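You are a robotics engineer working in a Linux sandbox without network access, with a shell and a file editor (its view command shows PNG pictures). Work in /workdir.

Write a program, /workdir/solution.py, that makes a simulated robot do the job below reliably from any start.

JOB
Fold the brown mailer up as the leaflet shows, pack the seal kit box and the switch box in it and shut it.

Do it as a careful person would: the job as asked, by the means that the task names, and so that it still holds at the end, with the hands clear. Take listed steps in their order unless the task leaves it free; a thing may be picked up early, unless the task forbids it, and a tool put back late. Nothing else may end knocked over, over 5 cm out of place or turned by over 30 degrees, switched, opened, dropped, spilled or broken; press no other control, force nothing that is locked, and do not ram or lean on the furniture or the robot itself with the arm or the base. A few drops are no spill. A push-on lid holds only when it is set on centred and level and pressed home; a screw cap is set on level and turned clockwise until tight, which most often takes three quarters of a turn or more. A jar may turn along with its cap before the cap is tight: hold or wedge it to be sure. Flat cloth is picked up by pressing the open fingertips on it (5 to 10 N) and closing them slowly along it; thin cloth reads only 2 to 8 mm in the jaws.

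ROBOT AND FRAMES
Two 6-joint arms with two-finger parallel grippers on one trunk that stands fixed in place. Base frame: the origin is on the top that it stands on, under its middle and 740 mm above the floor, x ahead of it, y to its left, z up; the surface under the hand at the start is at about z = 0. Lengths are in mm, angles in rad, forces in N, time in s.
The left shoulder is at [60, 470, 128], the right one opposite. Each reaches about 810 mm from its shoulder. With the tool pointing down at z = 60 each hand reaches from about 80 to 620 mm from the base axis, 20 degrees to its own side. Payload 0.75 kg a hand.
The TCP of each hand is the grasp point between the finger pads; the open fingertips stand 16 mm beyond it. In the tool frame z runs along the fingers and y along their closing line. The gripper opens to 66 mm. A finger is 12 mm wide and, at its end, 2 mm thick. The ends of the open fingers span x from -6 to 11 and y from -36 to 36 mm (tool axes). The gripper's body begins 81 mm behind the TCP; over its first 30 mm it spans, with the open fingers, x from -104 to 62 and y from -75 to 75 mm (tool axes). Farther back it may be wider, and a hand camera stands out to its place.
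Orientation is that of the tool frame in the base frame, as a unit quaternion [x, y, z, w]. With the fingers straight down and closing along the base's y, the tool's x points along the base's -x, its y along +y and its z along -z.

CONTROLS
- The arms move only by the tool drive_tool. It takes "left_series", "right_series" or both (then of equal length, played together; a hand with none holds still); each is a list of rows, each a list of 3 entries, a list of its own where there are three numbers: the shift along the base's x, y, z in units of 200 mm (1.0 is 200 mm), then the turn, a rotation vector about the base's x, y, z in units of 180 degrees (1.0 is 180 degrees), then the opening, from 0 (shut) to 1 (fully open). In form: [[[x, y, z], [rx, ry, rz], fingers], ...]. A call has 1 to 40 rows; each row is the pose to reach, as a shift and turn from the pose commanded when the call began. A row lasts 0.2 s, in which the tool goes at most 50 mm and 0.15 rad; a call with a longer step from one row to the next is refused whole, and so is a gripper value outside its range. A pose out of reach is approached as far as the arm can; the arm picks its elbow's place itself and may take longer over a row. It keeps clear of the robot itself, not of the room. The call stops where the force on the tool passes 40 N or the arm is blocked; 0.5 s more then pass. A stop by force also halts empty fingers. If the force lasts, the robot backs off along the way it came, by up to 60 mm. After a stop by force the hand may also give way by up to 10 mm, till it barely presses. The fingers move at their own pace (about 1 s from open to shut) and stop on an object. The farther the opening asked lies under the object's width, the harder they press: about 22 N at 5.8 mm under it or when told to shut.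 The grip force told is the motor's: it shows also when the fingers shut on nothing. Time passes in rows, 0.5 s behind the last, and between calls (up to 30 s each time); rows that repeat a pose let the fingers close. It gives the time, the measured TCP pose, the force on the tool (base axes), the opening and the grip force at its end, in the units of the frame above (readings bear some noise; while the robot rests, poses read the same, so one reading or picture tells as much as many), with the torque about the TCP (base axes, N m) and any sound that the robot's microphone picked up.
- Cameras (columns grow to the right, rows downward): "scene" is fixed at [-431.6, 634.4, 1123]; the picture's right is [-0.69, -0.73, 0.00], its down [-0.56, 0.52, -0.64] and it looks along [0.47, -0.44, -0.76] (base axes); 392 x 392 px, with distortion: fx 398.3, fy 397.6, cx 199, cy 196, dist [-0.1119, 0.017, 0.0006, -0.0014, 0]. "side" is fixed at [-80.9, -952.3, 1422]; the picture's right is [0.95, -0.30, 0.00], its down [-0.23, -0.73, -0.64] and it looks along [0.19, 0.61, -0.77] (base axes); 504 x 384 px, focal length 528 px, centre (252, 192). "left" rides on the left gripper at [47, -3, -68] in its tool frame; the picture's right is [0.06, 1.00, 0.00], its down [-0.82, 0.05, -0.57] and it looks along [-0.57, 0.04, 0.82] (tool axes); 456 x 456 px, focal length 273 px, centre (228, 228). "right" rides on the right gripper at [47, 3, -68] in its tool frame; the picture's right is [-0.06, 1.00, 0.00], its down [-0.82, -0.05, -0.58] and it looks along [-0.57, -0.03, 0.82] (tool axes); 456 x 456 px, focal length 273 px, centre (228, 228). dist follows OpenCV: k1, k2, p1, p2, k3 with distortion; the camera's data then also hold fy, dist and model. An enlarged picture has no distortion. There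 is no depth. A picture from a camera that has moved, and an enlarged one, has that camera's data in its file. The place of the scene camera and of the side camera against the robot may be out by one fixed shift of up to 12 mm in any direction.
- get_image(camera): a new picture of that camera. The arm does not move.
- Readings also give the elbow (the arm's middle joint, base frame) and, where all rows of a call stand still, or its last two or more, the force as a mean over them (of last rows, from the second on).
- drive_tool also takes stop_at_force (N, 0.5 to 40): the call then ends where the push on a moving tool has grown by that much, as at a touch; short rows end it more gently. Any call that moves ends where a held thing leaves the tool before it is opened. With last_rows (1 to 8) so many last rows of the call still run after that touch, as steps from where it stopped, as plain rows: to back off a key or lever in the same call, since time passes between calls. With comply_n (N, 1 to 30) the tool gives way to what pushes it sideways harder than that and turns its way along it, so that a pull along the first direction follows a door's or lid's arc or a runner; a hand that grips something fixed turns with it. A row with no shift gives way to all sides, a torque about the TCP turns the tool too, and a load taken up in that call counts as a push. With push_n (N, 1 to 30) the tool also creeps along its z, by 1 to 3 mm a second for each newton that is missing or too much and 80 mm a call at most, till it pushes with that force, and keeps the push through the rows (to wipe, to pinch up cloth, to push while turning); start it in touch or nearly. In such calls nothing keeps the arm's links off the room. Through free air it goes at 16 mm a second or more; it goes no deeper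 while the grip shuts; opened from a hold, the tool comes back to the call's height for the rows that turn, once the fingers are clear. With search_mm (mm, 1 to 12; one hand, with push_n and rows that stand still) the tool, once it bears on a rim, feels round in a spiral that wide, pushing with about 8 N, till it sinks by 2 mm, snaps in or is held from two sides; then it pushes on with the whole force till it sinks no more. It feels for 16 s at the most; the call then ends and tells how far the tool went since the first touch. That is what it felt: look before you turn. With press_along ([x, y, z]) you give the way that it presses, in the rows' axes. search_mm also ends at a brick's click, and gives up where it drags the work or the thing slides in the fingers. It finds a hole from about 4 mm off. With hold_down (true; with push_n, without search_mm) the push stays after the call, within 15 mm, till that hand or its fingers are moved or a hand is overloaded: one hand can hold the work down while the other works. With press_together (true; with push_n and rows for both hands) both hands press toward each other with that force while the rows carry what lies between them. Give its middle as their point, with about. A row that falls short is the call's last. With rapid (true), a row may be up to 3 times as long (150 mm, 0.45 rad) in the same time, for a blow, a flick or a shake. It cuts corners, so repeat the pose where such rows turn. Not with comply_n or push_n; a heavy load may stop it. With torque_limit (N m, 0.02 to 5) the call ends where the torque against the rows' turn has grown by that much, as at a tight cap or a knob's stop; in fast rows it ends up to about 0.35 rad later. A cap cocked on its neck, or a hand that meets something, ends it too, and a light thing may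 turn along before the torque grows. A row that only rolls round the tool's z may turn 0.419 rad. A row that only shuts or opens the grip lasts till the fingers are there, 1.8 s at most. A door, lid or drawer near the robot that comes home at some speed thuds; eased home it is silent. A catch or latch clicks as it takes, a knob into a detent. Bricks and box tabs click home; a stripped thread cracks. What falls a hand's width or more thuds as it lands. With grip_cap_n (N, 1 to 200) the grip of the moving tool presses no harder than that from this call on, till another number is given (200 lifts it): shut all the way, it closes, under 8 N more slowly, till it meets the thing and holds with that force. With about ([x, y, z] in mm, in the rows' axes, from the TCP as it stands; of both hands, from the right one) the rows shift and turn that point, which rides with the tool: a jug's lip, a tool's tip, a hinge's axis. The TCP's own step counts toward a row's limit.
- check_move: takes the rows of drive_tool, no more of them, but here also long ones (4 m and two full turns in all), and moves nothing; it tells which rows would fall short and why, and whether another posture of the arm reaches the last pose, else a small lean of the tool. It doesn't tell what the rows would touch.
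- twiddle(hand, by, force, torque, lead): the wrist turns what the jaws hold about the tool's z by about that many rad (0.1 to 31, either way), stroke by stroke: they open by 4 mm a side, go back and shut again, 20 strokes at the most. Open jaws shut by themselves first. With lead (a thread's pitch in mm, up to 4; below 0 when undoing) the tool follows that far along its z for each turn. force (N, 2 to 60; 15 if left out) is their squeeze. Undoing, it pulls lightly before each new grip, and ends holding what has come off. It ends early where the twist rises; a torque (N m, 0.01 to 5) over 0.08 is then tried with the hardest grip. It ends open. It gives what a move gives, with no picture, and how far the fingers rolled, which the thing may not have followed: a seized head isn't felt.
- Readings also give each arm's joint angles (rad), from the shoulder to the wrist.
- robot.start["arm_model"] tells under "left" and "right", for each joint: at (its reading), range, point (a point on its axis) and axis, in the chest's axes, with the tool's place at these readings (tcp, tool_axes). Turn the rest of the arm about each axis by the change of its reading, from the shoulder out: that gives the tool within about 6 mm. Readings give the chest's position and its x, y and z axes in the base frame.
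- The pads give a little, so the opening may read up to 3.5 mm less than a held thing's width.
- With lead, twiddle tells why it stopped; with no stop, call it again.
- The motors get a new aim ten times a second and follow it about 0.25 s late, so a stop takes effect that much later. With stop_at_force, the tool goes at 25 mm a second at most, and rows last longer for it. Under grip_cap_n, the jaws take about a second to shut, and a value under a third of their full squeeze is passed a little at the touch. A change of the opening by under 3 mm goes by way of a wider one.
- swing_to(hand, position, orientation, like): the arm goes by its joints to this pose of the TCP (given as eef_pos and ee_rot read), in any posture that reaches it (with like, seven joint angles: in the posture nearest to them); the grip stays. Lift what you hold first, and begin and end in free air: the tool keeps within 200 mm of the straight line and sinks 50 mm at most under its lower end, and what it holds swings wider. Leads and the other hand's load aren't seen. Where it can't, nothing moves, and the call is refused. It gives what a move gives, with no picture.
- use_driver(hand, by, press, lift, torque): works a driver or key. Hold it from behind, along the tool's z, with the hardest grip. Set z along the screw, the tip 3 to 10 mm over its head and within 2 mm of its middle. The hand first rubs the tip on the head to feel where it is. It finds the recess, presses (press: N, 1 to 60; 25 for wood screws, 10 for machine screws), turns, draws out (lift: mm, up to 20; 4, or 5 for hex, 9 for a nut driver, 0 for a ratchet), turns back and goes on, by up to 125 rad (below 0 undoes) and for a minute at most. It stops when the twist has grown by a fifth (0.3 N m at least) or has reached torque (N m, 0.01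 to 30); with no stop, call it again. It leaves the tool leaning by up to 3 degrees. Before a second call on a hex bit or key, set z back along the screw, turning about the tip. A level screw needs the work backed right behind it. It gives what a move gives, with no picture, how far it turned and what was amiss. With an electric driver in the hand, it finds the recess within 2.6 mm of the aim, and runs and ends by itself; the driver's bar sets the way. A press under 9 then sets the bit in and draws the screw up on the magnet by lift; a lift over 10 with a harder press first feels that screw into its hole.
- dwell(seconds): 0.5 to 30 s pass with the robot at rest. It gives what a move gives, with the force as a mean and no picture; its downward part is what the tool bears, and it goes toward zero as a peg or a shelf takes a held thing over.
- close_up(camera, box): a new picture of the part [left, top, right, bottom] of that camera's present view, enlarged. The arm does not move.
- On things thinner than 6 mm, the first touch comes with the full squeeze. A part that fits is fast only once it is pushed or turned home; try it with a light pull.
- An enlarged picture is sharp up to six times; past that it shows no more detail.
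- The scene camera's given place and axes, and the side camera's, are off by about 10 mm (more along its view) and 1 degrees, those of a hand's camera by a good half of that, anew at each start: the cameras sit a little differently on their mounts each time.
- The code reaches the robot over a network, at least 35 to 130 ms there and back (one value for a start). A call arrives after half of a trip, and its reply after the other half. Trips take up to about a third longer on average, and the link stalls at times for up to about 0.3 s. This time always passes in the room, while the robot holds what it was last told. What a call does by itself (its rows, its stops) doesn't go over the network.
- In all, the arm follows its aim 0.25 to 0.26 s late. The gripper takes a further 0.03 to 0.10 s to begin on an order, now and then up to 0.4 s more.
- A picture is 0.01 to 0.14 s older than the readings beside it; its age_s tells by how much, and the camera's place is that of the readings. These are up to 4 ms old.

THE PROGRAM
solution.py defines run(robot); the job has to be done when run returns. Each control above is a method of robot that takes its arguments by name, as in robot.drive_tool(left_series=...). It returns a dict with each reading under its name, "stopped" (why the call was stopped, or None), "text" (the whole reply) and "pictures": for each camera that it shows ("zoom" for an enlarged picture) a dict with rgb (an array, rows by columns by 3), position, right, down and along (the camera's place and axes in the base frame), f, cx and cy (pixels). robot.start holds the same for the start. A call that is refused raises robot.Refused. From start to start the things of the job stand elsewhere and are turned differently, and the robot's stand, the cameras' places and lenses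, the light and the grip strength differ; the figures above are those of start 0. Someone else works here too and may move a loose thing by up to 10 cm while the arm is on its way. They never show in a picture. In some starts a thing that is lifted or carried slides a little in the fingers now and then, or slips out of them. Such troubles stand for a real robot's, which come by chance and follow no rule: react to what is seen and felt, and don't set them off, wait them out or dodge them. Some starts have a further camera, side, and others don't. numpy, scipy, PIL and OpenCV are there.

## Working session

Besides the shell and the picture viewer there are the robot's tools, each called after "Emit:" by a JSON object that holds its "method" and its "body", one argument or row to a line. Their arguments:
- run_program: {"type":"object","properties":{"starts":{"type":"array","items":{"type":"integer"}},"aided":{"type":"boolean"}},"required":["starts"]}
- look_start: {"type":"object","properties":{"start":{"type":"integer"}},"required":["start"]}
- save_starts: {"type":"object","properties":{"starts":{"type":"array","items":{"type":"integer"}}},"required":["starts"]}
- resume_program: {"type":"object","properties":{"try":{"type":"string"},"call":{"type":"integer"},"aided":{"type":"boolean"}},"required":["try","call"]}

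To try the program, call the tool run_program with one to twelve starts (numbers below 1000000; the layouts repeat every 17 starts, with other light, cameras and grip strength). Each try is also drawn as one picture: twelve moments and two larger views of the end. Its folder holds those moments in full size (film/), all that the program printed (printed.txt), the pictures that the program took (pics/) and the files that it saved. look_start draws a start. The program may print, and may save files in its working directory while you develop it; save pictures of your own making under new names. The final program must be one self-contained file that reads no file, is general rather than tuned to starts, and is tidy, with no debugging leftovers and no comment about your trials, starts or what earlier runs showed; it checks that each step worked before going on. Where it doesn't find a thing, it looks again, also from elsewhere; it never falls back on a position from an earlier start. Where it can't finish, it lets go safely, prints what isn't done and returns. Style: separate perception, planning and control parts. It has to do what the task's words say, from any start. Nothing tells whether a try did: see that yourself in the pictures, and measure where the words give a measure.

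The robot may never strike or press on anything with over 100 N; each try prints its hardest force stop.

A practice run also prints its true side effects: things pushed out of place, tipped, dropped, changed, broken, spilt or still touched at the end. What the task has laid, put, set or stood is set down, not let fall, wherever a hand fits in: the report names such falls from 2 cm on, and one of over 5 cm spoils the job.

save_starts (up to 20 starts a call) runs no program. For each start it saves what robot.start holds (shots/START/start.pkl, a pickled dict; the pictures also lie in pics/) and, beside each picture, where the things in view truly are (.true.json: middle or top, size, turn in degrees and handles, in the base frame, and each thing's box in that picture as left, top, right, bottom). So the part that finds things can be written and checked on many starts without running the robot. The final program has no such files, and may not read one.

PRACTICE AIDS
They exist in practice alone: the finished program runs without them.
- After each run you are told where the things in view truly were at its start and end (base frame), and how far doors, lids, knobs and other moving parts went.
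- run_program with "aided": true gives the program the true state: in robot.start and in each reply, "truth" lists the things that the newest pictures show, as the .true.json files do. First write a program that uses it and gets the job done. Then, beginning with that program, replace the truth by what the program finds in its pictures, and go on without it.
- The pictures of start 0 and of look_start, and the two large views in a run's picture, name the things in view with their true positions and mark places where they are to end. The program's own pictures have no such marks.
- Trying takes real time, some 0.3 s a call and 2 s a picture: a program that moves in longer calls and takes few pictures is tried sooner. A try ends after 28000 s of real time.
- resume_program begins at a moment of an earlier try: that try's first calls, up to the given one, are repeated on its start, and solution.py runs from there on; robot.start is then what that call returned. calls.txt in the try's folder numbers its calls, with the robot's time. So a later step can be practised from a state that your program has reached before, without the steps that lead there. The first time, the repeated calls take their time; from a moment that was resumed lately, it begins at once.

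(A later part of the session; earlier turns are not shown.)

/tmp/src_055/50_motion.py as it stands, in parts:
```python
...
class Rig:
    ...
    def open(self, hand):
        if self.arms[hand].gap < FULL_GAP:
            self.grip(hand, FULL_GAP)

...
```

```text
truly, at the end (base frame, mm): brown mailer middle [278.0, 1.0, 2.0], turned -90.0 degrees; seal kit box middle [281.0, -29.0, 13.0], turned -180.0 degrees; brown mailer inside top [282.0, 1.0, 3.0], turned -90.0 degrees; brown mailer right wall top middle [278.0, -94.0, 70.0], turned to 81.5 degrees (shut 90.0, open 0.0); brown mailer left wall top middle [277.0, 97.0, 70.0], turned to 82.4 degrees (shut 90.0, open 0.0); brown mailer right lid wing middle [279.0, -85.0, 42.0], turned to 91.0 degrees (shut 90.0, open 0.0); brown mailer right front ear middle [243.0, -94.0, 36.0], turned to 89.5 degrees (shut 90.0, open 0.0); brown mailer right outer wall middle [278.0, -97.0, 36.0], turned to 89.6 degrees (shut 90.0, open 0.0); brown mailer left lid wing middle [278.0, 89.0, 42.0], turned to 89.7 degrees (shut 90.0, open 0.0); brown mailer right inner wall middle [278.0, -90.0, 37.0], turned to 97.8 degrees (shut 90.0, open 0.0); brown mailer left front ear middle [242.0, 96.0, 36.0], turned to 89.5 degrees (shut 90.0, open 0.0); brown mailer left outer wall middle [277.0, 100.0, 36.0], turned to 89.6 degrees (shut 90.0, open 0.0); brown mailer left inner wall middle [277.0, 93.0, 37.0], turned to 97.0 degrees (shut 90.0, open 0.0); brown mailer right back ear middle [312.0, -94.0, 34.0], turned to 89.6 degrees (shut 90.0, open 0.0); brown mailer left back ear middle [311.0, 97.0, 34.0], turned to 89.6 degrees (shut 90.0, open 0.0); brown mailer lid middle [278.0, 1.0, 67.0], turned to 91.1 degrees (shut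 90.0, open 0.0)
truly, parts that move: brown mailer left lid wing turns from 90 (shut) to 0 (open) degrees: 0 at the start, 0 to 150.2 on the way, 89.7 at the end; brown mailer lid turns from 90 (shut) to 0 (open) degrees: -0 at the start, -4.2 to 91.1 on the way, 91.1 at the end; brown mailer tuck flap turns from 90 (shut) to 0 (open) degrees: -0 at the start, -27.7 to 106.9 on the way, 88.5 at the end; brown mailer back wall turns from 90 (shut) to 0 (open) degrees: -0 at the start, -0 to 141.3 on the way, 91.1 at the end; brown mailer left back ear turns from 90 (shut) to 0 (open) degrees: 0 at the start, -11.3 to 130.3 on the way, 89.6 at the end; brown mailer right lid wing turns from 90 (shut) to 0 (open) degrees: 0 at the start, 0 to 152.2 on the way, 91 at the end; brown mailer left outer wall turns from 90 (shut) to 0 (open) degrees: 0 at the start, -0.4 to 90.4 on the way, 89.6 at the end; brown mailer right back ear turns from 90 (shut) to 0 (open) degrees: 0 at the start, -11 to 131.2 on the way, 89.6 at the end

start 118: the program ran to its end; ended at 1287 s after 748 calls; force stops 0; side effects: none; picture: runs/062_start118/film.png
truly, at the start (base frame, mm): brown mailer middle [84.0, 179.0, 2.0], turned -124.0 degrees; seal kit box middle [416.0, -77.0, 10.0], turned -118.0 degrees; brown mailer inside top [87.0, 177.0, 3.0], turned -124.0 degrees; switch box middle [265.0, -206.0, 11.0], turned -25.0 degrees; brown mailer tuck flap middle [315.0, 21.0, 2.0], turned to -0.0 degrees (shut 90.0, open 0.0); brown mailer right lid wing middle [177.0, -21.0, 2.0], turned to 0.0 degrees (shut 90.0, open 0.0); brown mailer lid middle [240.0, 72.0, 2.0], turned to -0.0 degrees (shut 90.0, open 0.0); brown mailer left inner wall middle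 [200.0, 350.0, 2.0], turned to 0.0 degrees (shut 90.0, open 0.0); brown mailer left back ear middle [231.0, 227.0, 2.0], turned to 0.0 degrees (shut 90.0, open 0.0); brown mailer left wall top middle [180.0, 319.0, 2.0], turned to 0.0 degrees (shut 90.0, open 0.0); brown mailer left lid wing middle [304.0, 165.0, 2.0], turned to 0.0 degrees (shut 90.0, open 0.0); brown mailer right back ear middle [92.0, 25.0, 2.0], turned to 0.0 degrees (shut 90.0, open 0.0); brown mailer left outer wall middle [159.0, 289.0, 2.0], turned to 0.0 degrees (shut 90.0, open 0.0); brown mailer back wall middle [163.0, 125.0, 2.0], turned to -0.0 degrees (shut 90.0, open 0.0); mailer leaflet middle [588.0, 90.0, 133.0], turned -89.0 degrees; brown mailer left front ear middle [75.0, 333.0, 2.0], turned to -0.0 degrees (shut 90.0, open 0.0)
truly, at the end (base frame, mm): brown mailer middle [278.0, 0.0, 2.0], turned -90.0 degrees; seal kit box middle [283.0, -33.0, 13.0], turned 0.0 degrees; switch box middle [280.0, 28.0, 14.0], turned 179.0 degrees; brown mailer left wall top middle [278.0, 95.0, 70.0], turned to 85.9 degrees (shut 90.0, open 0.0); brown mailer right wall top middle [278.0, -95.0, 70.0], turned to 80.2 degrees (shut 90.0, open 0.0); brown mailer left lid wing middle [278.0, 87.0, 42.0], turned to 89.7 degrees (shut 90.0, open 0.0); brown mailer left front ear middle [241.0, 95.0, 37.0], turned to 89.5 degrees (shut 90.0, open 0.0); brown mailer right lid wing middle [279.0, -86.0, 42.0], turned to 91.7 degrees (shut 90.0, open 0.0); brown mailer left outer wall middle [278.0, 99.0, 36.0], turned to 89.6 degrees (shut 90.0, open 0.0); brown mailer right front ear middle [241.0, -95.0, 37.0], turned to 89.5 degrees (shut 90.0, open 0.0); brown mailer left inner wall middle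 [278.0, 92.0, 37.0], turned to 93.4 degrees (shut 90.0, open 0.0); brown mailer right outer wall middle [278.0, -98.0, 36.0], turned to 89.7 degrees (shut 90.0, open 0.0); brown mailer right inner wall middle [278.0, -91.0, 37.0], turned to 99.1 degrees (shut 90.0, open 0.0); brown mailer left back ear middle [311.0, 95.0, 34.0], turned to 89.6 degrees (shut 90.0, open 0.0); brown mailer right back ear middle [311.0, -95.0, 34.0], turned to 89.6 degrees (shut 90.0, open 0.0); brown mailer lid middle [278.0, 0.0, 67.0], turned to 91.1 degrees (shut 90.0, open 0.0)
truly, parts that move: brown mailer tuck flap turns from 90 (shut) to 0 (open) degrees: -0 at the start, -28.8 to 114.8 on the way, 88.4 at the end; brown mailer right lid wing turns from 90 (shut) to 0 (open) degrees: 0 at the start, 0 to 153.4 on the way, 91.7 at the end; brown mailer lid turns from 90 (shut) to 0 (open) degrees: -0 at the start, -2.7 to 91.1 on the way, 91.1 at the end; brown mailer left inner wall turns from 90 (shut) to 0 (open) degrees: 0 at the start, -0.1 to 109.7 on the way, 93.4 at the end; brown mailer left back ear turns from 90 (shut) to 0 (open) degrees: 0 at the start, -8.9 to 130.3 on the way, 89.6 at the end; brown mailer left wall top turns from 90 (shut) to 0 (open) degrees: 0 at the start, -0.5 to 90.4 on the way, 85.9 at the end; brown mailer left lid wing turns from 90 (shut) to 0 (open) degrees: 0 at the start, -0.7 to 150.2 on the way, 89.7 at the end; brown mailer right back ear turns from 90 (shut) to 0 (open) degrees: 0 at the start, -1.6 to 130.9 on the way, 89.6 at the end

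start 119: the program ran to its end; ended at 1306 s after 805 calls; force stops 0; side effects: none; picture: runs/062_start119/film.png
truly, at the start (base frame, mm): brown mailer middle [143.0, 189.0, 2.0], turned -117.0 degrees; seal kit box middle [547.0, -54.0, 10.0], turned -113.0 degrees; brown mailer inside top [146.0, 187.0, 3.0], turned -117.0 degrees; switch box middle [108.0, -165.0, 11.0], turned 169.0 degrees; brown mailer left back ear middle [283.0, 254.0, 2.0], turned to 0.0 degrees (shut 90.0, open 0.0); brown mailer back wall middle [228.0, 145.0, 2.0], turned to -0.0 degrees (shut 90.0, open 0.0); brown mailer left lid wing middle [363.0, 201.0, 2.0], turned to 0.0 degrees (shut 90.0, open 0.0); stapler arm middle [581.0, -425.0, 41.0], turned to -0.0 degrees (shut 0.0, open 9.0); brown mailer left outer wall middle [204.0, 306.0, 2.0], turned to 0.0 degrees (shut 90.0, open 0.0); brown mailer lid middle [311.0, 101.0, 2.0], turned to -0.0 degrees (shut 90.0, open 0.0); brown mailer left wall top middle [221.0, 340.0, 2.0], turned to 0.0 degrees (shut 90.0, open 0.0); brown mailer left inner wall middle [238.0, 372.0, 2.0], turned to 0.0 degrees (shut 90.0, open 0.0); stapler middle [580.0, -425.0, 16.0], turned 20.0 degrees; mailer leaflet middle [557.0, 275.0, 133.0], turned -80.0 degrees; brown mailer tuck flap middle [391.0, 60.0, 2.0], turned to -0.0 degrees (shut 90.0, open 0.0); brown mailer left front ear middle [116.0, 341.0, 2.0], turned to -0.0 degrees (shut 90.0, open 0.0)
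truly, at the end (base frame, mm): brown mailer middle [277.0, -5.0, 2.0], turned -91.0 degrees; seal kit box middle [278.0, -37.0, 13.0], turned -2.0 degrees; brown mailer inside top [281.0, -5.0, 3.0], turned -91.0 degrees; switch box middle [285.0, 26.0, 14.0], turned 178.0 degrees; brown mailer right wall top middle [274.0, -100.0, 70.0], turned to 80.2 degrees (shut 90.0, open 0.0); brown mailer left wall top middle [279.0, 90.0, 70.0], turned to 84.5 degrees (shut 90.0, open 0.0); brown mailer right lid wing middle [275.0, -92.0, 42.0], turned to 91.4 degrees (shut 90.0, open 0.0); brown mailer left lid wing middle [280.0, 81.0, 42.0], turned to 90.6 degrees (shut 90.0, open 0.0); brown mailer right outer wall middle [274.0, -104.0, 36.0], turned to 89.7 degrees (shut 90.0, open 0.0); brown mailer right front ear middle [239.0, -100.0, 35.0], turned to 89.5 degrees (shut 90.0, open 0.0); brown mailer right inner wall middle [275.0, -97.0, 37.0], turned to 99.1 degrees (shut 90.0, open 0.0); brown mailer left front ear middle [244.0, 91.0, 35.0], turned to 89.5 degrees (shut 90.0, open 0.0); brown mailer left outer wall middle [279.0, 93.0, 36.0], turned to 89.6 degrees (shut 90.0, open 0.0); brown mailer left inner wall middle [279.0, 86.0, 37.0], turned to 94.9 degrees (shut 90.0, open 0.0); brown mailer right back ear middle [308.0, -101.0, 34.0], turned to 89.6 degrees (shut 90.0, open 0.0); brown mailer left back ear middle [312.0, 89.0, 34.0], turned to 89.6 degrees (shut 90.0, open 0.0)
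truly, parts that move: brown mailer left back ear turns from 90 (shut) to 0 (open) degrees: 0 at the start, -12.5 to 130.8 on the way, 89.6 at the end; brown mailer back wall turns from 90 (shut) to 0 (open) degrees: -0 at the start, -0 to 142 on the way, 91.1 at the end; brown mailer left lid wing turns from 90 (shut) to 0 (open) degrees: 0 at the start, 0 to 151.7 on the way, 90.6 at the end; stapler arm turns from 0 (shut) to 9 (open) degrees: -0 at the start, -0 to -0 on the way, -0 at the end; brown mailer left outer wall turns from 90 (shut) to 0 (open) degrees: 0 at the start, -2 to 90.4 on the way, 89.6 at the end; brown mailer lid turns from 90 (shut) to 0 (open) degrees: -0 at the start, -4.2 to 91.1 on the way, 91.1 at the end; brown mailer left wall top turns from 90 (shut) to 0 (open) degrees: 0 at the start, -0.5 to 99.1 on the way, 84.5 at the end; brown mailer left inner wall turns from 90 (shut) to 0 (open) degrees: 0 at the start, 0 to 112 on the way, 94.9 at the end
clearing the switch box away: the switch box is not in the fingers

start 122: the program ran to its end; ended at 1243 s after 753 calls; force stops 0; side effects: none; picture: runs/062_start122/film.png
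truly, at the start (base frame, mm): brown mailer middle [125.0, 156.0, 2.0], turned -105.0 degrees; seal kit box middle [416.0, -326.0, 10.0], turned 2.0 degrees; brown mailer inside top [129.0, 155.0, 3.0], turned -105.0 degrees; switch box middle [240.0, -191.0, 11.0], turned -142.0 degrees; brown mailer left lid wing middle [337.0, 218.0, 2.0], turned to 0.0 degrees (shut 90.0, open 0.0); brown mailer tuck flap middle [396.0, 86.0, 2.0], turned to -0.0 degrees (shut 90.0, open 0.0); brown mailer lid middle [308.0, 109.0, 2.0], turned to -0.0 degrees (shut 90.0, open 0.0); mailer leaflet middle [551.0, 41.0, 133.0], turned -90.0 degrees; brown mailer left back ear middle [247.0, 251.0, 2.0], turned to 0.0 degrees (shut 90.0, open 0.0); brown mailer back wall middle [218.0, 132.0, 2.0], turned to -0.0 degrees (shut 90.0, open 0.0); brown mailer right lid wing middle [281.0, 0.0, 2.0], turned to 0.0 degrees (shut 90.0, open 0.0); brown mailer left outer wall middle [158.0, 285.0, 2.0], turned to 0.0 degrees (shut 90.0, open 0.0); brown mailer right back ear middle [185.0, 14.0, 2.0], turned to 0.0 degrees (shut 90.0, open 0.0); brown mailer left wall top middle [168.0, 321.0, 2.0], turned to 0.0 degrees (shut 90.0, open 0.0); brown mailer left inner wall middle [177.0, 356.0, 2.0], turned to 0.0 degrees (shut 90.0, open 0.0); brown mailer right inner wall middle [73.0, -44.0, 2.0], turned to 0.0 degrees (shut 90.0, open 0.0)
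truly, at the end (base frame, mm): brown mailer middle [277.0, 7.0, 2.0], turned -89.0 degrees; seal kit box middle [281.0, -27.0, 13.0], turned -178.0 degrees; brown mailer inside top [281.0, 7.0, 3.0], turned -89.0 degrees; switch box middle [279.0, 36.0, 14.0], turned 0.0 degrees; brown mailer right wall top middle [279.0, -88.0, 70.0], turned to 82.7 degrees (shut 90.0, open 0.0); brown mailer left wall top middle [275.0, 102.0, 70.0], turned to 83.0 degrees (shut 90.0, open 0.0); brown mailer right lid wing middle [279.0, -80.0, 42.0], turned to 89.2 degrees (shut 90.0, open 0.0); brown mailer right front ear middle [242.0, -89.0, 36.0], turned to 89.5 degrees (shut 90.0, open 0.0); brown mailer right outer wall middle [279.0, -91.0, 36.0], turned to 89.6 degrees (shut 90.0, open 0.0); brown mailer left lid wing middle [276.0, 95.0, 42.0], turned to 89.2 degrees (shut 90.0, open 0.0); brown mailer right inner wall middle [279.0, -84.0, 37.0], turned to 96.6 degrees (shut 90.0, open 0.0); brown mailer left front ear middle [238.0, 102.0, 36.0], turned to 89.5 degrees (shut 90.0, open 0.0); brown mailer left outer wall middle [275.0, 106.0, 36.0], turned to 89.6 degrees (shut 90.0, open 0.0); brown mailer left inner wall middle [275.0, 99.0, 37.0], turned to 96.4 degrees (shut 90.0, open 0.0); brown mailer right back ear middle [312.0, -87.0, 34.0], turned to 89.6 degrees (shut 90.0, open 0.0); brown mailer left back ear middle [308.0, 103.0, 34.0], turned to 89.6 degrees (shut 90.0, open 0.0)
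truly, parts that move: brown mailer left lid wing turns from 90 (shut) to 0 (open) degrees: 0 at the start, 0 to 148.1 on the way, 89.2 at the end; brown mailer tuck flap turns from 90 (shut) to 0 (open) degrees: -0 at the start, -22.2 to 110 on the way, 88.5 at the end; brown mailer lid turns from 90 (shut) to 0 (open) degrees: -0 at the start, -4.4 to 91.1 on the way, 91.1 at the end; brown mailer left back ear turns from 90 (shut) to 0 (open) degrees: 0 at the start, -11.6 to 130.2 on the way, 89.6 at the end; brown mailer back wall turns from 90 (shut) to 0 (open) degrees: -0 at the start, -0 to 141.3 on the way, 91.1 at the end; brown mailer right lid wing turns from 90 (shut) to 0 (open) degrees: 0 at the start, 0 to 148.7 on the way, 89.2 at the end; brown mailer left outer wall turns from 90 (shut) to 0 (open) degrees: 0 at the start, -1 to 90.4 on the way, 89.6 at the end; brown mailer right back ear turns from 90 (shut) to 0 (open) degrees: 0 at the start, -1.6 to 130.4 on the way, 89.6 at the end
packing the seal kit box: stopped in row 10 (right hand): the held thing left the tool; the commanded pose is now the measured one

start 124: the program ran to its end; ended at 1328 s after 749 calls; force stops 0; side effects: none; picture: runs/062_start124/film.png
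truly, at the start (base frame, mm): brown mailer middle [125.0, 182.0, 2.0], turned -101.0 degrees; seal kit box middle [406.0, -217.0, 10.0], turned -101.0 degrees; brown mailer inside top [129.0, 181.0, 3.0], turned -101.0 degrees; switch box middle [340.0, -40.0, 11.0], turned -179.0 degrees; brown mailer right lid wing middle [291.0, 35.0, 2.0], turned to 0.0 degrees (shut 90.0, open 0.0); mailer leaflet middle [555.0, 252.0, 133.0], turned -84.0 degrees; brown mailer tuck flap middle [400.0, 129.0, 2.0], turned to -0.0 degrees (shut 90.0, open 0.0); brown mailer right back ear middle [195.0, 43.0, 2.0], turned to 0.0 degrees (shut 90.0, open 0.0); brown mailer lid middle [311.0, 146.0, 2.0], turned to -0.0 degrees (shut 90.0, open 0.0); brown mailer left lid wing middle [333.0, 256.0, 2.0], turned to 0.0 degrees (shut 90.0, open 0.0); brown mailer back wall middle [219.0, 164.0, 2.0], turned to -0.0 degrees (shut 90.0, open 0.0); brown mailer left back ear middle [241.0, 284.0, 2.0], turned to 0.0 degrees (shut 90.0, open 0.0); brown mailer right wall top middle [93.0, 15.0, 2.0], turned to 0.0 degrees (shut 90.0, open 0.0); brown mailer right outer wall middle [100.0, 51.0, 2.0], turned to 0.0 degrees (shut 90.0, open 0.0); brown mailer right inner wall middle [86.0, -21.0, 2.0], turned to 0.0 degrees (shut 90.0, open 0.0); brown mailer left inner wall middle [164.0, 384.0, 2.0], turned to 0.0 degrees (shut 90.0, open 0.0)
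truly, at the end (base frame, mm): brown mailer middle [275.0, -2.0, 2.0], turned -90.0 degrees; seal kit box middle [278.0, -35.0, 13.0], turned 1.0 degrees; brown mailer inside top [279.0, -2.0, 3.0], turned -90.0 degrees; switch box middle [276.0, 27.0, 14.0], turned 180.0 degrees; brown mailer left wall top middle [274.0, 94.0, 70.0], turned to 83.6 degrees (shut 90.0, open 0.0); brown mailer right wall top middle [275.0, -97.0, 70.0], turned to 80.7 degrees (shut 90.0, open 0.0); brown mailer left lid wing middle [275.0, 85.0, 42.0], turned to 91.8 degrees (shut 90.0, open 0.0); brown mailer left front ear middle [238.0, 93.0, 36.0], turned to 89.5 degrees (shut 90.0, open 0.0); brown mailer left outer wall middle [274.0, 97.0, 36.0], turned to 89.6 degrees (shut 90.0, open 0.0); brown mailer left inner wall middle [274.0, 90.0, 37.0], turned to 95.7 degrees (shut 90.0, open 0.0); brown mailer right lid wing middle [275.0, -88.0, 42.0], turned to 91.2 degrees (shut 90.0, open 0.0); brown mailer right front ear middle [238.0, -97.0, 36.0], turned to 89.5 degrees (shut 90.0, open 0.0); brown mailer right outer wall middle [275.0, -100.0, 36.0], turned to 89.7 degrees (shut 90.0, open 0.0); brown mailer right inner wall middle [275.0, -93.0, 37.0], turned to 98.6 degrees (shut 90.0, open 0.0); brown mailer left back ear middle [308.0, 94.0, 34.0], turned to 89.6 degrees (shut 90.0, open 0.0); brown mailer right back ear middle [308.0, -97.0, 34.0], turned to 89.6 degrees (shut 90.0, open 0.0)
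truly, parts that move: brown mailer right lid wing turns from 90 (shut) to 0 (open) degrees: 0 at the start, 0 to 152.6 on the way, 91.2 at the end; brown mailer tuck flap turns from 90 (shut) to 0 (open) degrees: -0 at the start, -30.3 to 111.6 on the way, 88.5 at the end; brown mailer right back ear turns from 90 (shut) to 0 (open) degrees: 0 at the start, -1.2 to 129.7 on the way, 89.6 at the end; brown mailer lid turns from 90 (shut) to 0 (open) degrees: -0 at the start, -4.5 to 91.1 on the way, 91.1 at the end; brown mailer left lid wing turns from 90 (shut) to 0 (open) degrees: 0 at the start, 0 to 153.5 on the way, 91.8 at the end; brown mailer back wall turns from 90 (shut) to 0 (open) degrees: -0 at the start, -0 to 142.3 on the way, 91.1 at the end; brown mailer left back ear turns from 90 (shut) to 0 (open) degrees: 0 at the start, -12.9 to 130.7 on the way, 89.6 at the end; brown mailer right wall top turns from 90 (shut) to 0 (open) degrees: 0 at the start, -0.5 to 95.2 on the way, 80.7 at the end

start 126: the program ran to its end; ended at 1318 s after 774 calls; force stops 0; side effects: none; picture: runs/062_start126/film.png
truly, at the start (base frame, mm): brown mailer middle [141.0, 142.0, 2.0], turned -107.0 degrees; seal kit box middle [421.0, 5.0, 13.0], turned -151.0 degrees; brown mailer inside top [145.0, 141.0, 3.0], turned -107.0 degrees; switch box middle [334.0, -280.0, 11.0], turned -82.0 degrees; brown mailer left lid wing middle [356.0, 194.0, 2.0], turned to 0.0 degrees (shut 90.0, open 0.0); brown mailer right lid wing middle [290.0, -21.0, 2.0], turned to 0.0 degrees (shut 90.0, open 0.0); brown mailer left back ear middle [267.0, 232.0, 2.0], turned to 0.0 degrees (shut 90.0, open 0.0); brown mailer lid middle [322.0, 87.0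, 2.0], turned to -0.0 degrees (shut 90.0, open 0.0); brown mailer tuck flap middle [409.0, 60.0, 2.0], turned to -0.0 degrees (shut 90.0, open 0.0); brown mailer back wall middle [233.0, 114.0, 2.0], turned to -0.0 degrees (shut 90.0, open 0.0); mailer leaflet middle [601.0, 129.0, 133.0], turned -91.0 degrees; brown mailer right back ear middle [195.0, -3.0, 2.0], turned to 0.0 degrees (shut 90.0, open 0.0); brown mailer left outer wall middle [180.0, 269.0, 2.0], turned to -0.0 degrees (shut 90.0, open 0.0); brown mailer left wall top middle [191.0, 304.0, 2.0], turned to -0.0 degrees (shut 90.0, open 0.0); brown mailer left inner wall middle [202.0, 340.0, 2.0], turned to -0.0 degrees (shut 90.0, open 0.0); brown mailer right wall top middle [91.0, -20.0, 2.0], turned to -0.0 degrees (shut 90.0, open 0.0)
truly, at the end (base frame, mm): brown mailer middle [284.0, 4.0, 2.0], turned -90.0 degrees; seal kit box middle [286.0, 34.0, 13.0], turned -180.0 degrees; brown mailer inside top [288.0, 4.0, 3.0], turned -90.0 degrees; switch box middle [286.0, -27.0, 14.0], turned 179.0 degrees; brown mailer right wall top middle [283.0, -92.0, 70.0], turned to 81.3 degrees (shut 90.0, open 0.0); brown mailer left wall top middle [284.0, 99.0, 70.0], turned to 81.7 degrees (shut 90.0, open 0.0); brown mailer right lid wing middle [284.0, -82.0, 42.0], turned to 92.2 degrees (shut 90.0, open 0.0); brown mailer right outer wall middle [283.0, -95.0, 36.0], turned to 89.7 degrees (shut 90.0, open 0.0); brown mailer right front ear middle [248.0, -91.0, 35.0], turned to 89.5 degrees (shut 90.0, open 0.0); brown mailer right inner wall middle [283.0, -88.0, 37.0], turned to 98.0 degrees (shut 90.0, open 0.0); brown mailer left lid wing middle [285.0, 90.0, 42.0], turned to 91.7 degrees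 (shut 90.0, open 0.0); brown mailer left front ear middle [250.0, 99.0, 35.0], turned to 89.5 degrees (shut 90.0, open 0.0); brown mailer left outer wall middle [284.0, 102.0, 36.0], turned to 89.7 degrees (shut 90.0, open 0.0); brown mailer left inner wall middle [284.0, 95.0, 37.0], turned to 97.6 degrees (shut 90.0, open 0.0); brown mailer right back ear middle [316.0, -92.0, 34.0], turned to 89.6 degrees (shut 90.0, open 0.0); brown mailer left back ear middle [318.0, 98.0, 34.0], turned to 89.6 degrees (shut 90.0, open 0.0)
truly, parts that move: brown mailer left lid wing turns from 90 (shut) to 0 (open) degrees: 0 at the start, 0 to 153.4 on the way, 91.7 at the end; brown mailer right lid wing turns from 90 (shut) to 0 (open) degrees: 0 at the start, 0 to 154.3 on the way, 92.2 at the end; brown mailer left back ear turns from 90 (shut) to 0 (open) degrees: 0 at the start, -14.1 to 129.8 on the way, 89.6 at the end; brown mailer lid turns from 90 (shut) to 0 (open) degrees: -0 at the start, -4 to 91.1 on the way, 91.1 at the end; brown mailer tuck flap turns from 90 (shut) to 0 (open) degrees: -0 at the start, -33.2 to 110.3 on the way, 88.5 at the end; brown mailer back wall turns from 90 (shut) to 0 (open) degrees: -0 at the start, -0 to 142.8 on the way, 91.1 at the end; brown mailer right back ear turns from 90 (shut) to 0 (open) degrees: 0 at the start, -14.2 to 129.7 on the way, 89.6 at the end; brown mailer left outer wall turns from 90 (shut) to 0 (open) degrees: -0 at the start, -2.6 to 90.4 on the way, 89.7 at the end

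start 127: the program ran to its end; ended at 1257 s after 755 calls; force stops 0; side effects: none; picture: runs/062_start127/film.png
truly, at the start (base frame, mm): brown mailer middle [133.0, 65.0, 2.0], turned -83.0 degrees; seal kit box middle [520.0, -277.0, 10.0], turned 65.0 degrees; brown mailer inside top [137.0, 65.0, 3.0], turned -83.0 degrees; switch box middle [172.0, -226.0, 11.0], turned 140.0 degrees; brown mailer lid middle [321.0, 88.0, 2.0], turned to 0.0 degrees (shut 90.0, open 0.0); brown mailer tuck flap middle [410.0, 99.0, 2.0], turned to -0.0 degrees (shut 90.0, open 0.0); brown mailer right lid wing middle [335.0, -24.0, 2.0], turned to 0.0 degrees (shut 90.0, open 0.0); mailer leaflet middle [556.0, 91.0, 133.0], turned -102.0 degrees; brown mailer back wall middle [228.0, 76.0, 2.0], turned to -0.0 degrees (shut 90.0, open 0.0); brown mailer left lid wing middle [308.0, 199.0, 2.0], turned to 0.0 degrees (shut 90.0, open 0.0); brown mailer right back ear middle [241.0, -46.0, 2.0], turned to 0.0 degrees (shut 90.0, open 0.0); brown mailer left back ear middle [211.0, 198.0, 2.0], turned to 0.0 degrees (shut 90.0, open 0.0); brown mailer right outer wall middle [149.0, -67.0, 2.0], turned to 0.0 degrees (shut 90.0, open 0.0); brown mailer left outer wall middle [117.0, 196.0, 2.0], turned to 0.0 degrees (shut 90.0, open 0.0); brown mailer right wall top middle [153.0, -104.0, 2.0], turned to 0.0 degrees (shut 90.0, open 0.0); stapler arm middle [581.0, -475.0, 41.0], turned to -0.0 degrees (shut 0.0, open 9.0)
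truly, at the end (base frame, mm): brown mailer middle [278.0, -3.0, 2.0], turned -92.0 degrees; seal kit box middle [279.0, -37.0, 13.0], turned -2.0 degrees; brown mailer inside top [282.0, -4.0, 3.0], turned -92.0 degrees; switch box middle [283.0, 25.0, 14.0], turned 177.0 degrees; brown mailer left wall top middle [281.0, 92.0, 70.0], turned to 87.3 degrees (shut 90.0, open 0.0); brown mailer right wall top middle [276.0, -99.0, 70.0], turned to 83.0 degrees (shut 90.0, open 0.0); brown mailer left lid wing middle [282.0, 84.0, 42.0], turned to 89.1 degrees (shut 90.0, open 0.0); brown mailer left front ear middle [246.0, 93.0, 36.0], turned to 89.5 degrees (shut 90.0, open 0.0); brown mailer right lid wing middle [276.0, -90.0, 42.0], turned to 90.5 degrees (shut 90.0, open 0.0); brown mailer left outer wall middle [281.0, 95.0, 36.0], turned to 89.6 degrees (shut 90.0, open 0.0); brown mailer left inner wall middle [281.0, 88.0, 36.0], turned to 92.1 degrees (shut 90.0, open 0.0); brown mailer right front ear middle [240.0, -97.0, 36.0], turned to 89.5 degrees (shut 90.0, open 0.0); brown mailer right outer wall middle [275.0, -102.0, 36.0], turned to 89.6 degrees (shut 90.0, open 0.0); brown mailer right inner wall middle [276.0, -95.0, 37.0], turned to 96.4 degrees (shut 90.0, open 0.0); brown mailer left back ear middle [314.0, 91.0, 34.0], turned to 89.6 degrees (shut 90.0, open 0.0); brown mailer right back ear middle [309.0, -99.0, 34.0], turned to 89.6 degrees (shut 90.0, open 0.0)
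truly, parts that move: brown mailer lid turns from 90 (shut) to 0 (open) degrees: 0 at the start, -3.3 to 91.1 on the way, 91.1 at the end; brown mailer tuck flap turns from 90 (shut) to 0 (open) degrees: -0 at the start, -24.9 to 115.5 on the way, 88.5 at the end; brown mailer right lid wing turns from 90 (shut) to 0 (open) degrees: 0 at the start, 0 to 151.4 on the way, 90.5 at the end; brown mailer back wall turns from 90 (shut) to 0 (open) degrees: -0 at the start, -0 to 141.3 on the way, 91.1 at the end; brown mailer left lid wing turns from 90 (shut) to 0 (open) degrees: 0 at the start, 0 to 148.5 on the way, 89.1 at the end; brown mailer right back ear turns from 90 (shut) to 0 (open) degrees: 0 at the start, -2.7 to 130.3 on the way, 89.6 at the end; brown mailer left back ear turns from 90 (shut) to 0 (open) degrees: 0 at the start, -10.7 to 130.8 on the way, 89.6 at the end; brown mailer right outer wall turns from 90 (shut) to 0 (open) degrees: 0 at the start, -0.6 to 90.3 on the way, 89.6 at the end
```

```bash
cd /workdir; cp -r src /tmp/src_062; cp solution.py /tmp/solution_062.py; for s in 111 112 113 114 115 117 118 119 122 124 126 127; do echo "== $s"; cat runs/062_start$s/printed.txt; done; ls runs/062_start117 runs/062_start117/film; ls runs/062_start117/pics | tail -50
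```

```text
== 111
== 112
== 113
== 114
== 115
== 117
== 118
== 119
clearing the switch box away: the switch box is not in the fingers
== 122
packing the seal kit box: stopped in row 10 (right hand): the held thing left the tool; the commanded pose is now the measured one
== 124
== 126
== 127
runs/062_start117:
calls.txt
film
film.png
pics
printed.txt
solution.py

runs/062_start117/film:
00_0s.png
01_34s.png
02_80s.png
03_115s.png
04_162s.png
05_264s.png
06_386s.png
07_624s.png
08_737s.png
09_865s.png
10_1075s.png
11_1232s.png
716_right.json
716_right.png
717_zoom.json
717_zoom.png
718_zoom.json
718_zoom.png
723_zoom.json
723_zoom.png
724_zoom.json
724_zoom.png
728_zoom.json
728_zoom.png
729_zoom.json
729_zoom.png
744_left.json
744_left.png
748_right.json
748_right.png
749_zoom.json
749_zoom.png
750_zoom.json
750_zoom.png
753_zoom.json
753_zoom.png
754_zoom.json
754_zoom.png
759_zoom.json
759_zoom.png
760_zoom.json
760_zoom.png
774_left.json
774_left.png
778_right.json
778_right.png
779_zoom.json
779_zoom.png
780_zoom.json
780_zoom.png
783_zoom.json
783_zoom.png
784_zoom.json
784_zoom.png
805_left.json
805_left.png
809_right.json
809_right.png
810_zoom.json
810_zoom.png
811_zoom.json
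811_zoom.png
```

View /workdir/runs/062_start117/film.png

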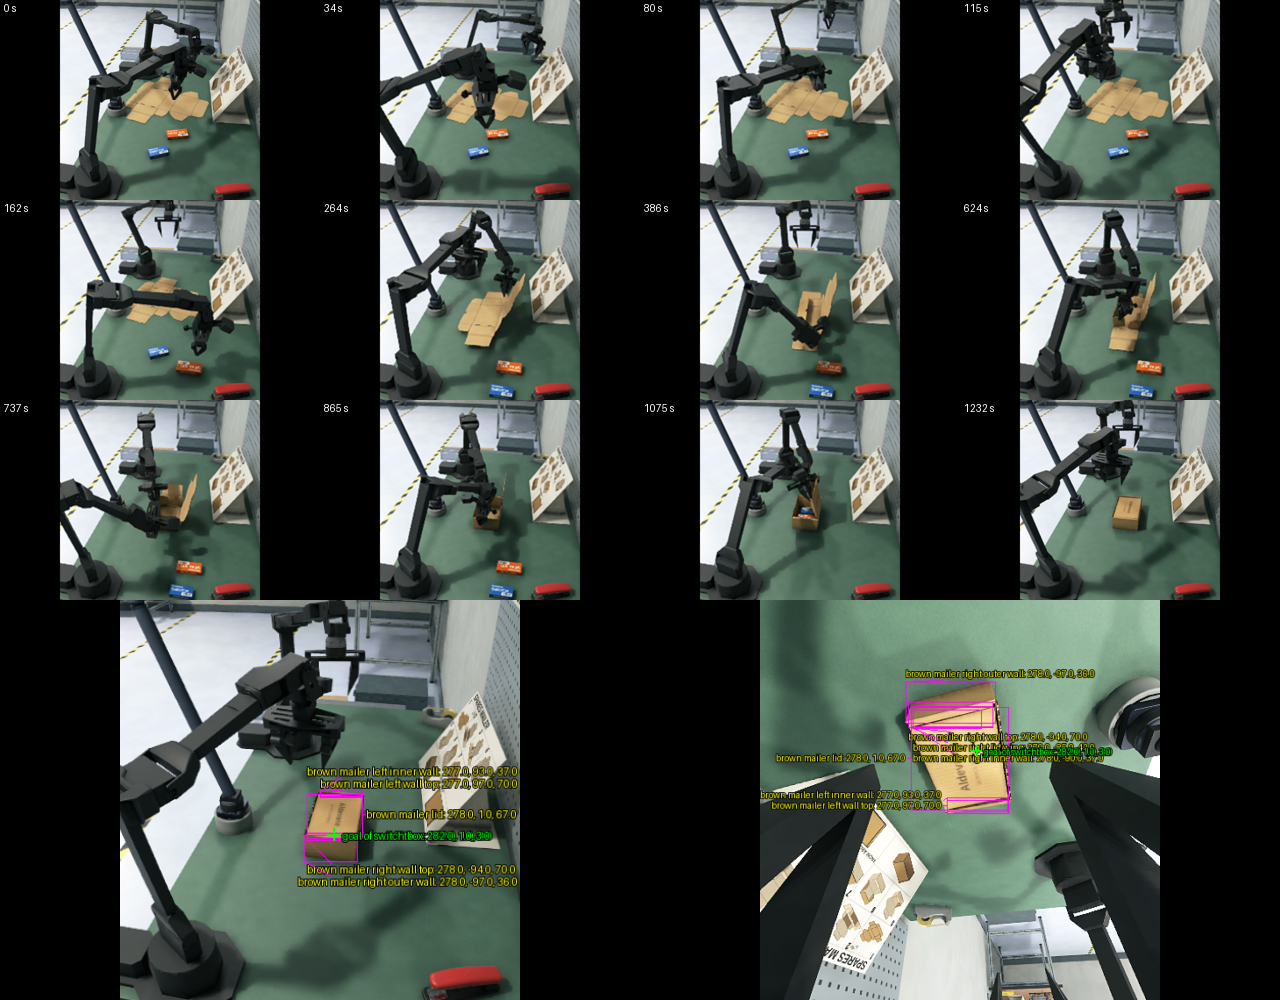

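```bash
cd /workdir && python3 - <<'E'
from PIL import Image
import glob
ims=[]
for s in (111,112,113,114,115,117,118,119,122,124,126,127):
    fs=sorted(glob.glob(f'runs/062_start{s}/film/*.png'))
    a=Image.open(fs[-2]).convert('RGB'); b=Image.open(fs[-1]).convert('RGB')
    ims.append((s,a,b))
print(ims[0][1].size)
W=320
out=Image.new('RGB',(W*6,W*4))
from PIL import ImageDraw
for i,(s,a,b) in enumerate(ims):
    for j,im in enumerate((a,b)):
        w,h=im.size
        c=im.crop((int(w*.25),int(h*.25),int(w*.8),int(h*.8))).resize((W,W),Image.LANCZOS)
        ImageDraw.Draw(c).text((4,4),str(s),fill=(255,255,0))
        out.paste(c,((i%3*2+j)*W,i//3*W))
out.save('view/ends_062.png')
E
grep -n "left the tool" -B6 -A22 runs/062_start122/calls.txt | cut -c1-220 | head -60
```

```text
(640, 400)
```

View /workdir/view/ends_062.png

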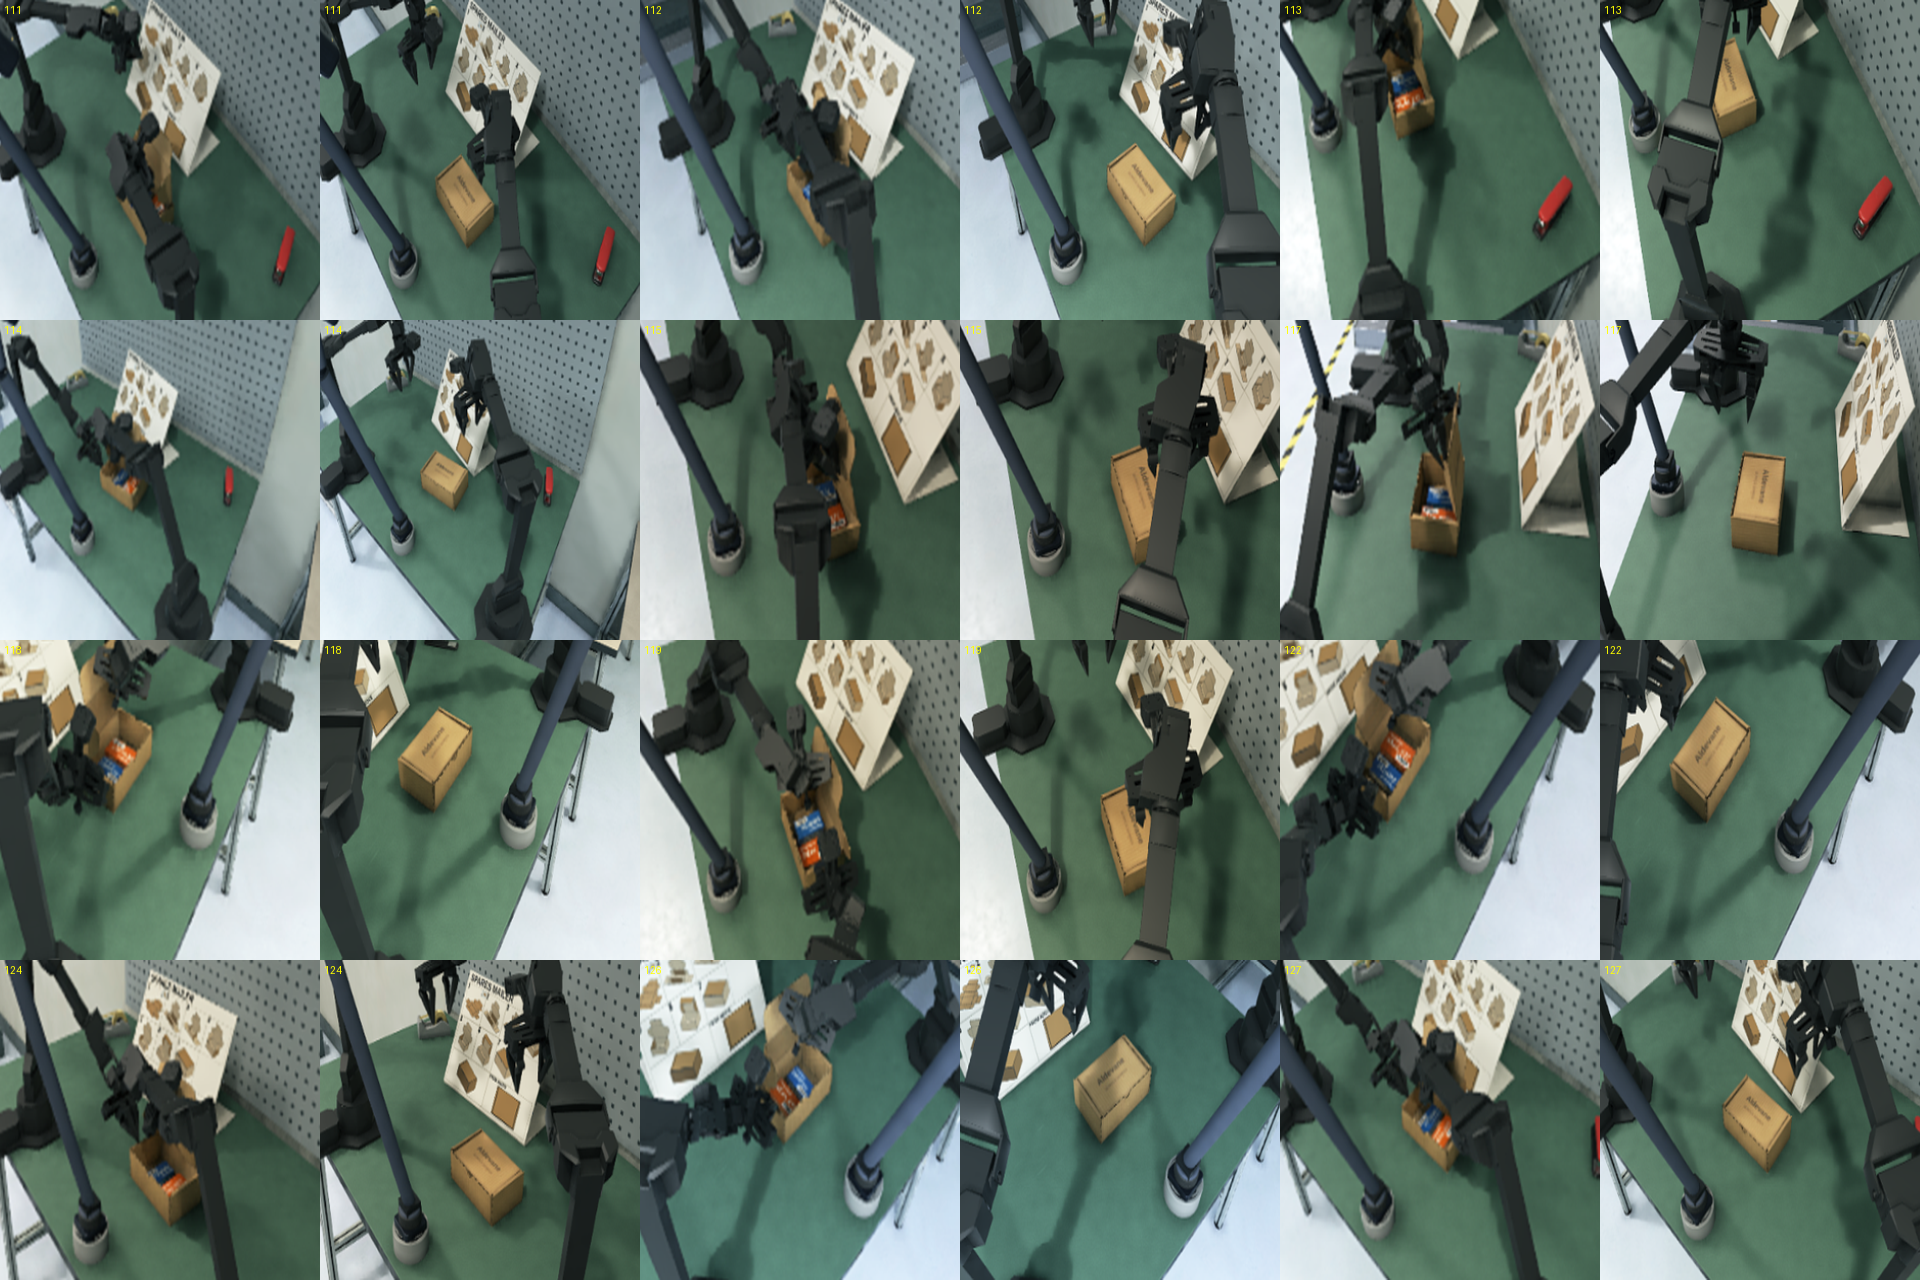

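```bash
cd /workdir && head -3 runs/062_start122/calls.txt | cut -c1-300; grep -n -i "stop" runs/062_start122/calls.txt | cut -c1-200 | head; grep -n "grip_cap_n.\{0,4\}18" runs/062_start122/calls.txt runs/062_start119/calls.txt | cut -c1-200
```

```text
1 1.3 s swing_to
2 2.6 s swing_to
3 3.8 s swing_to
```

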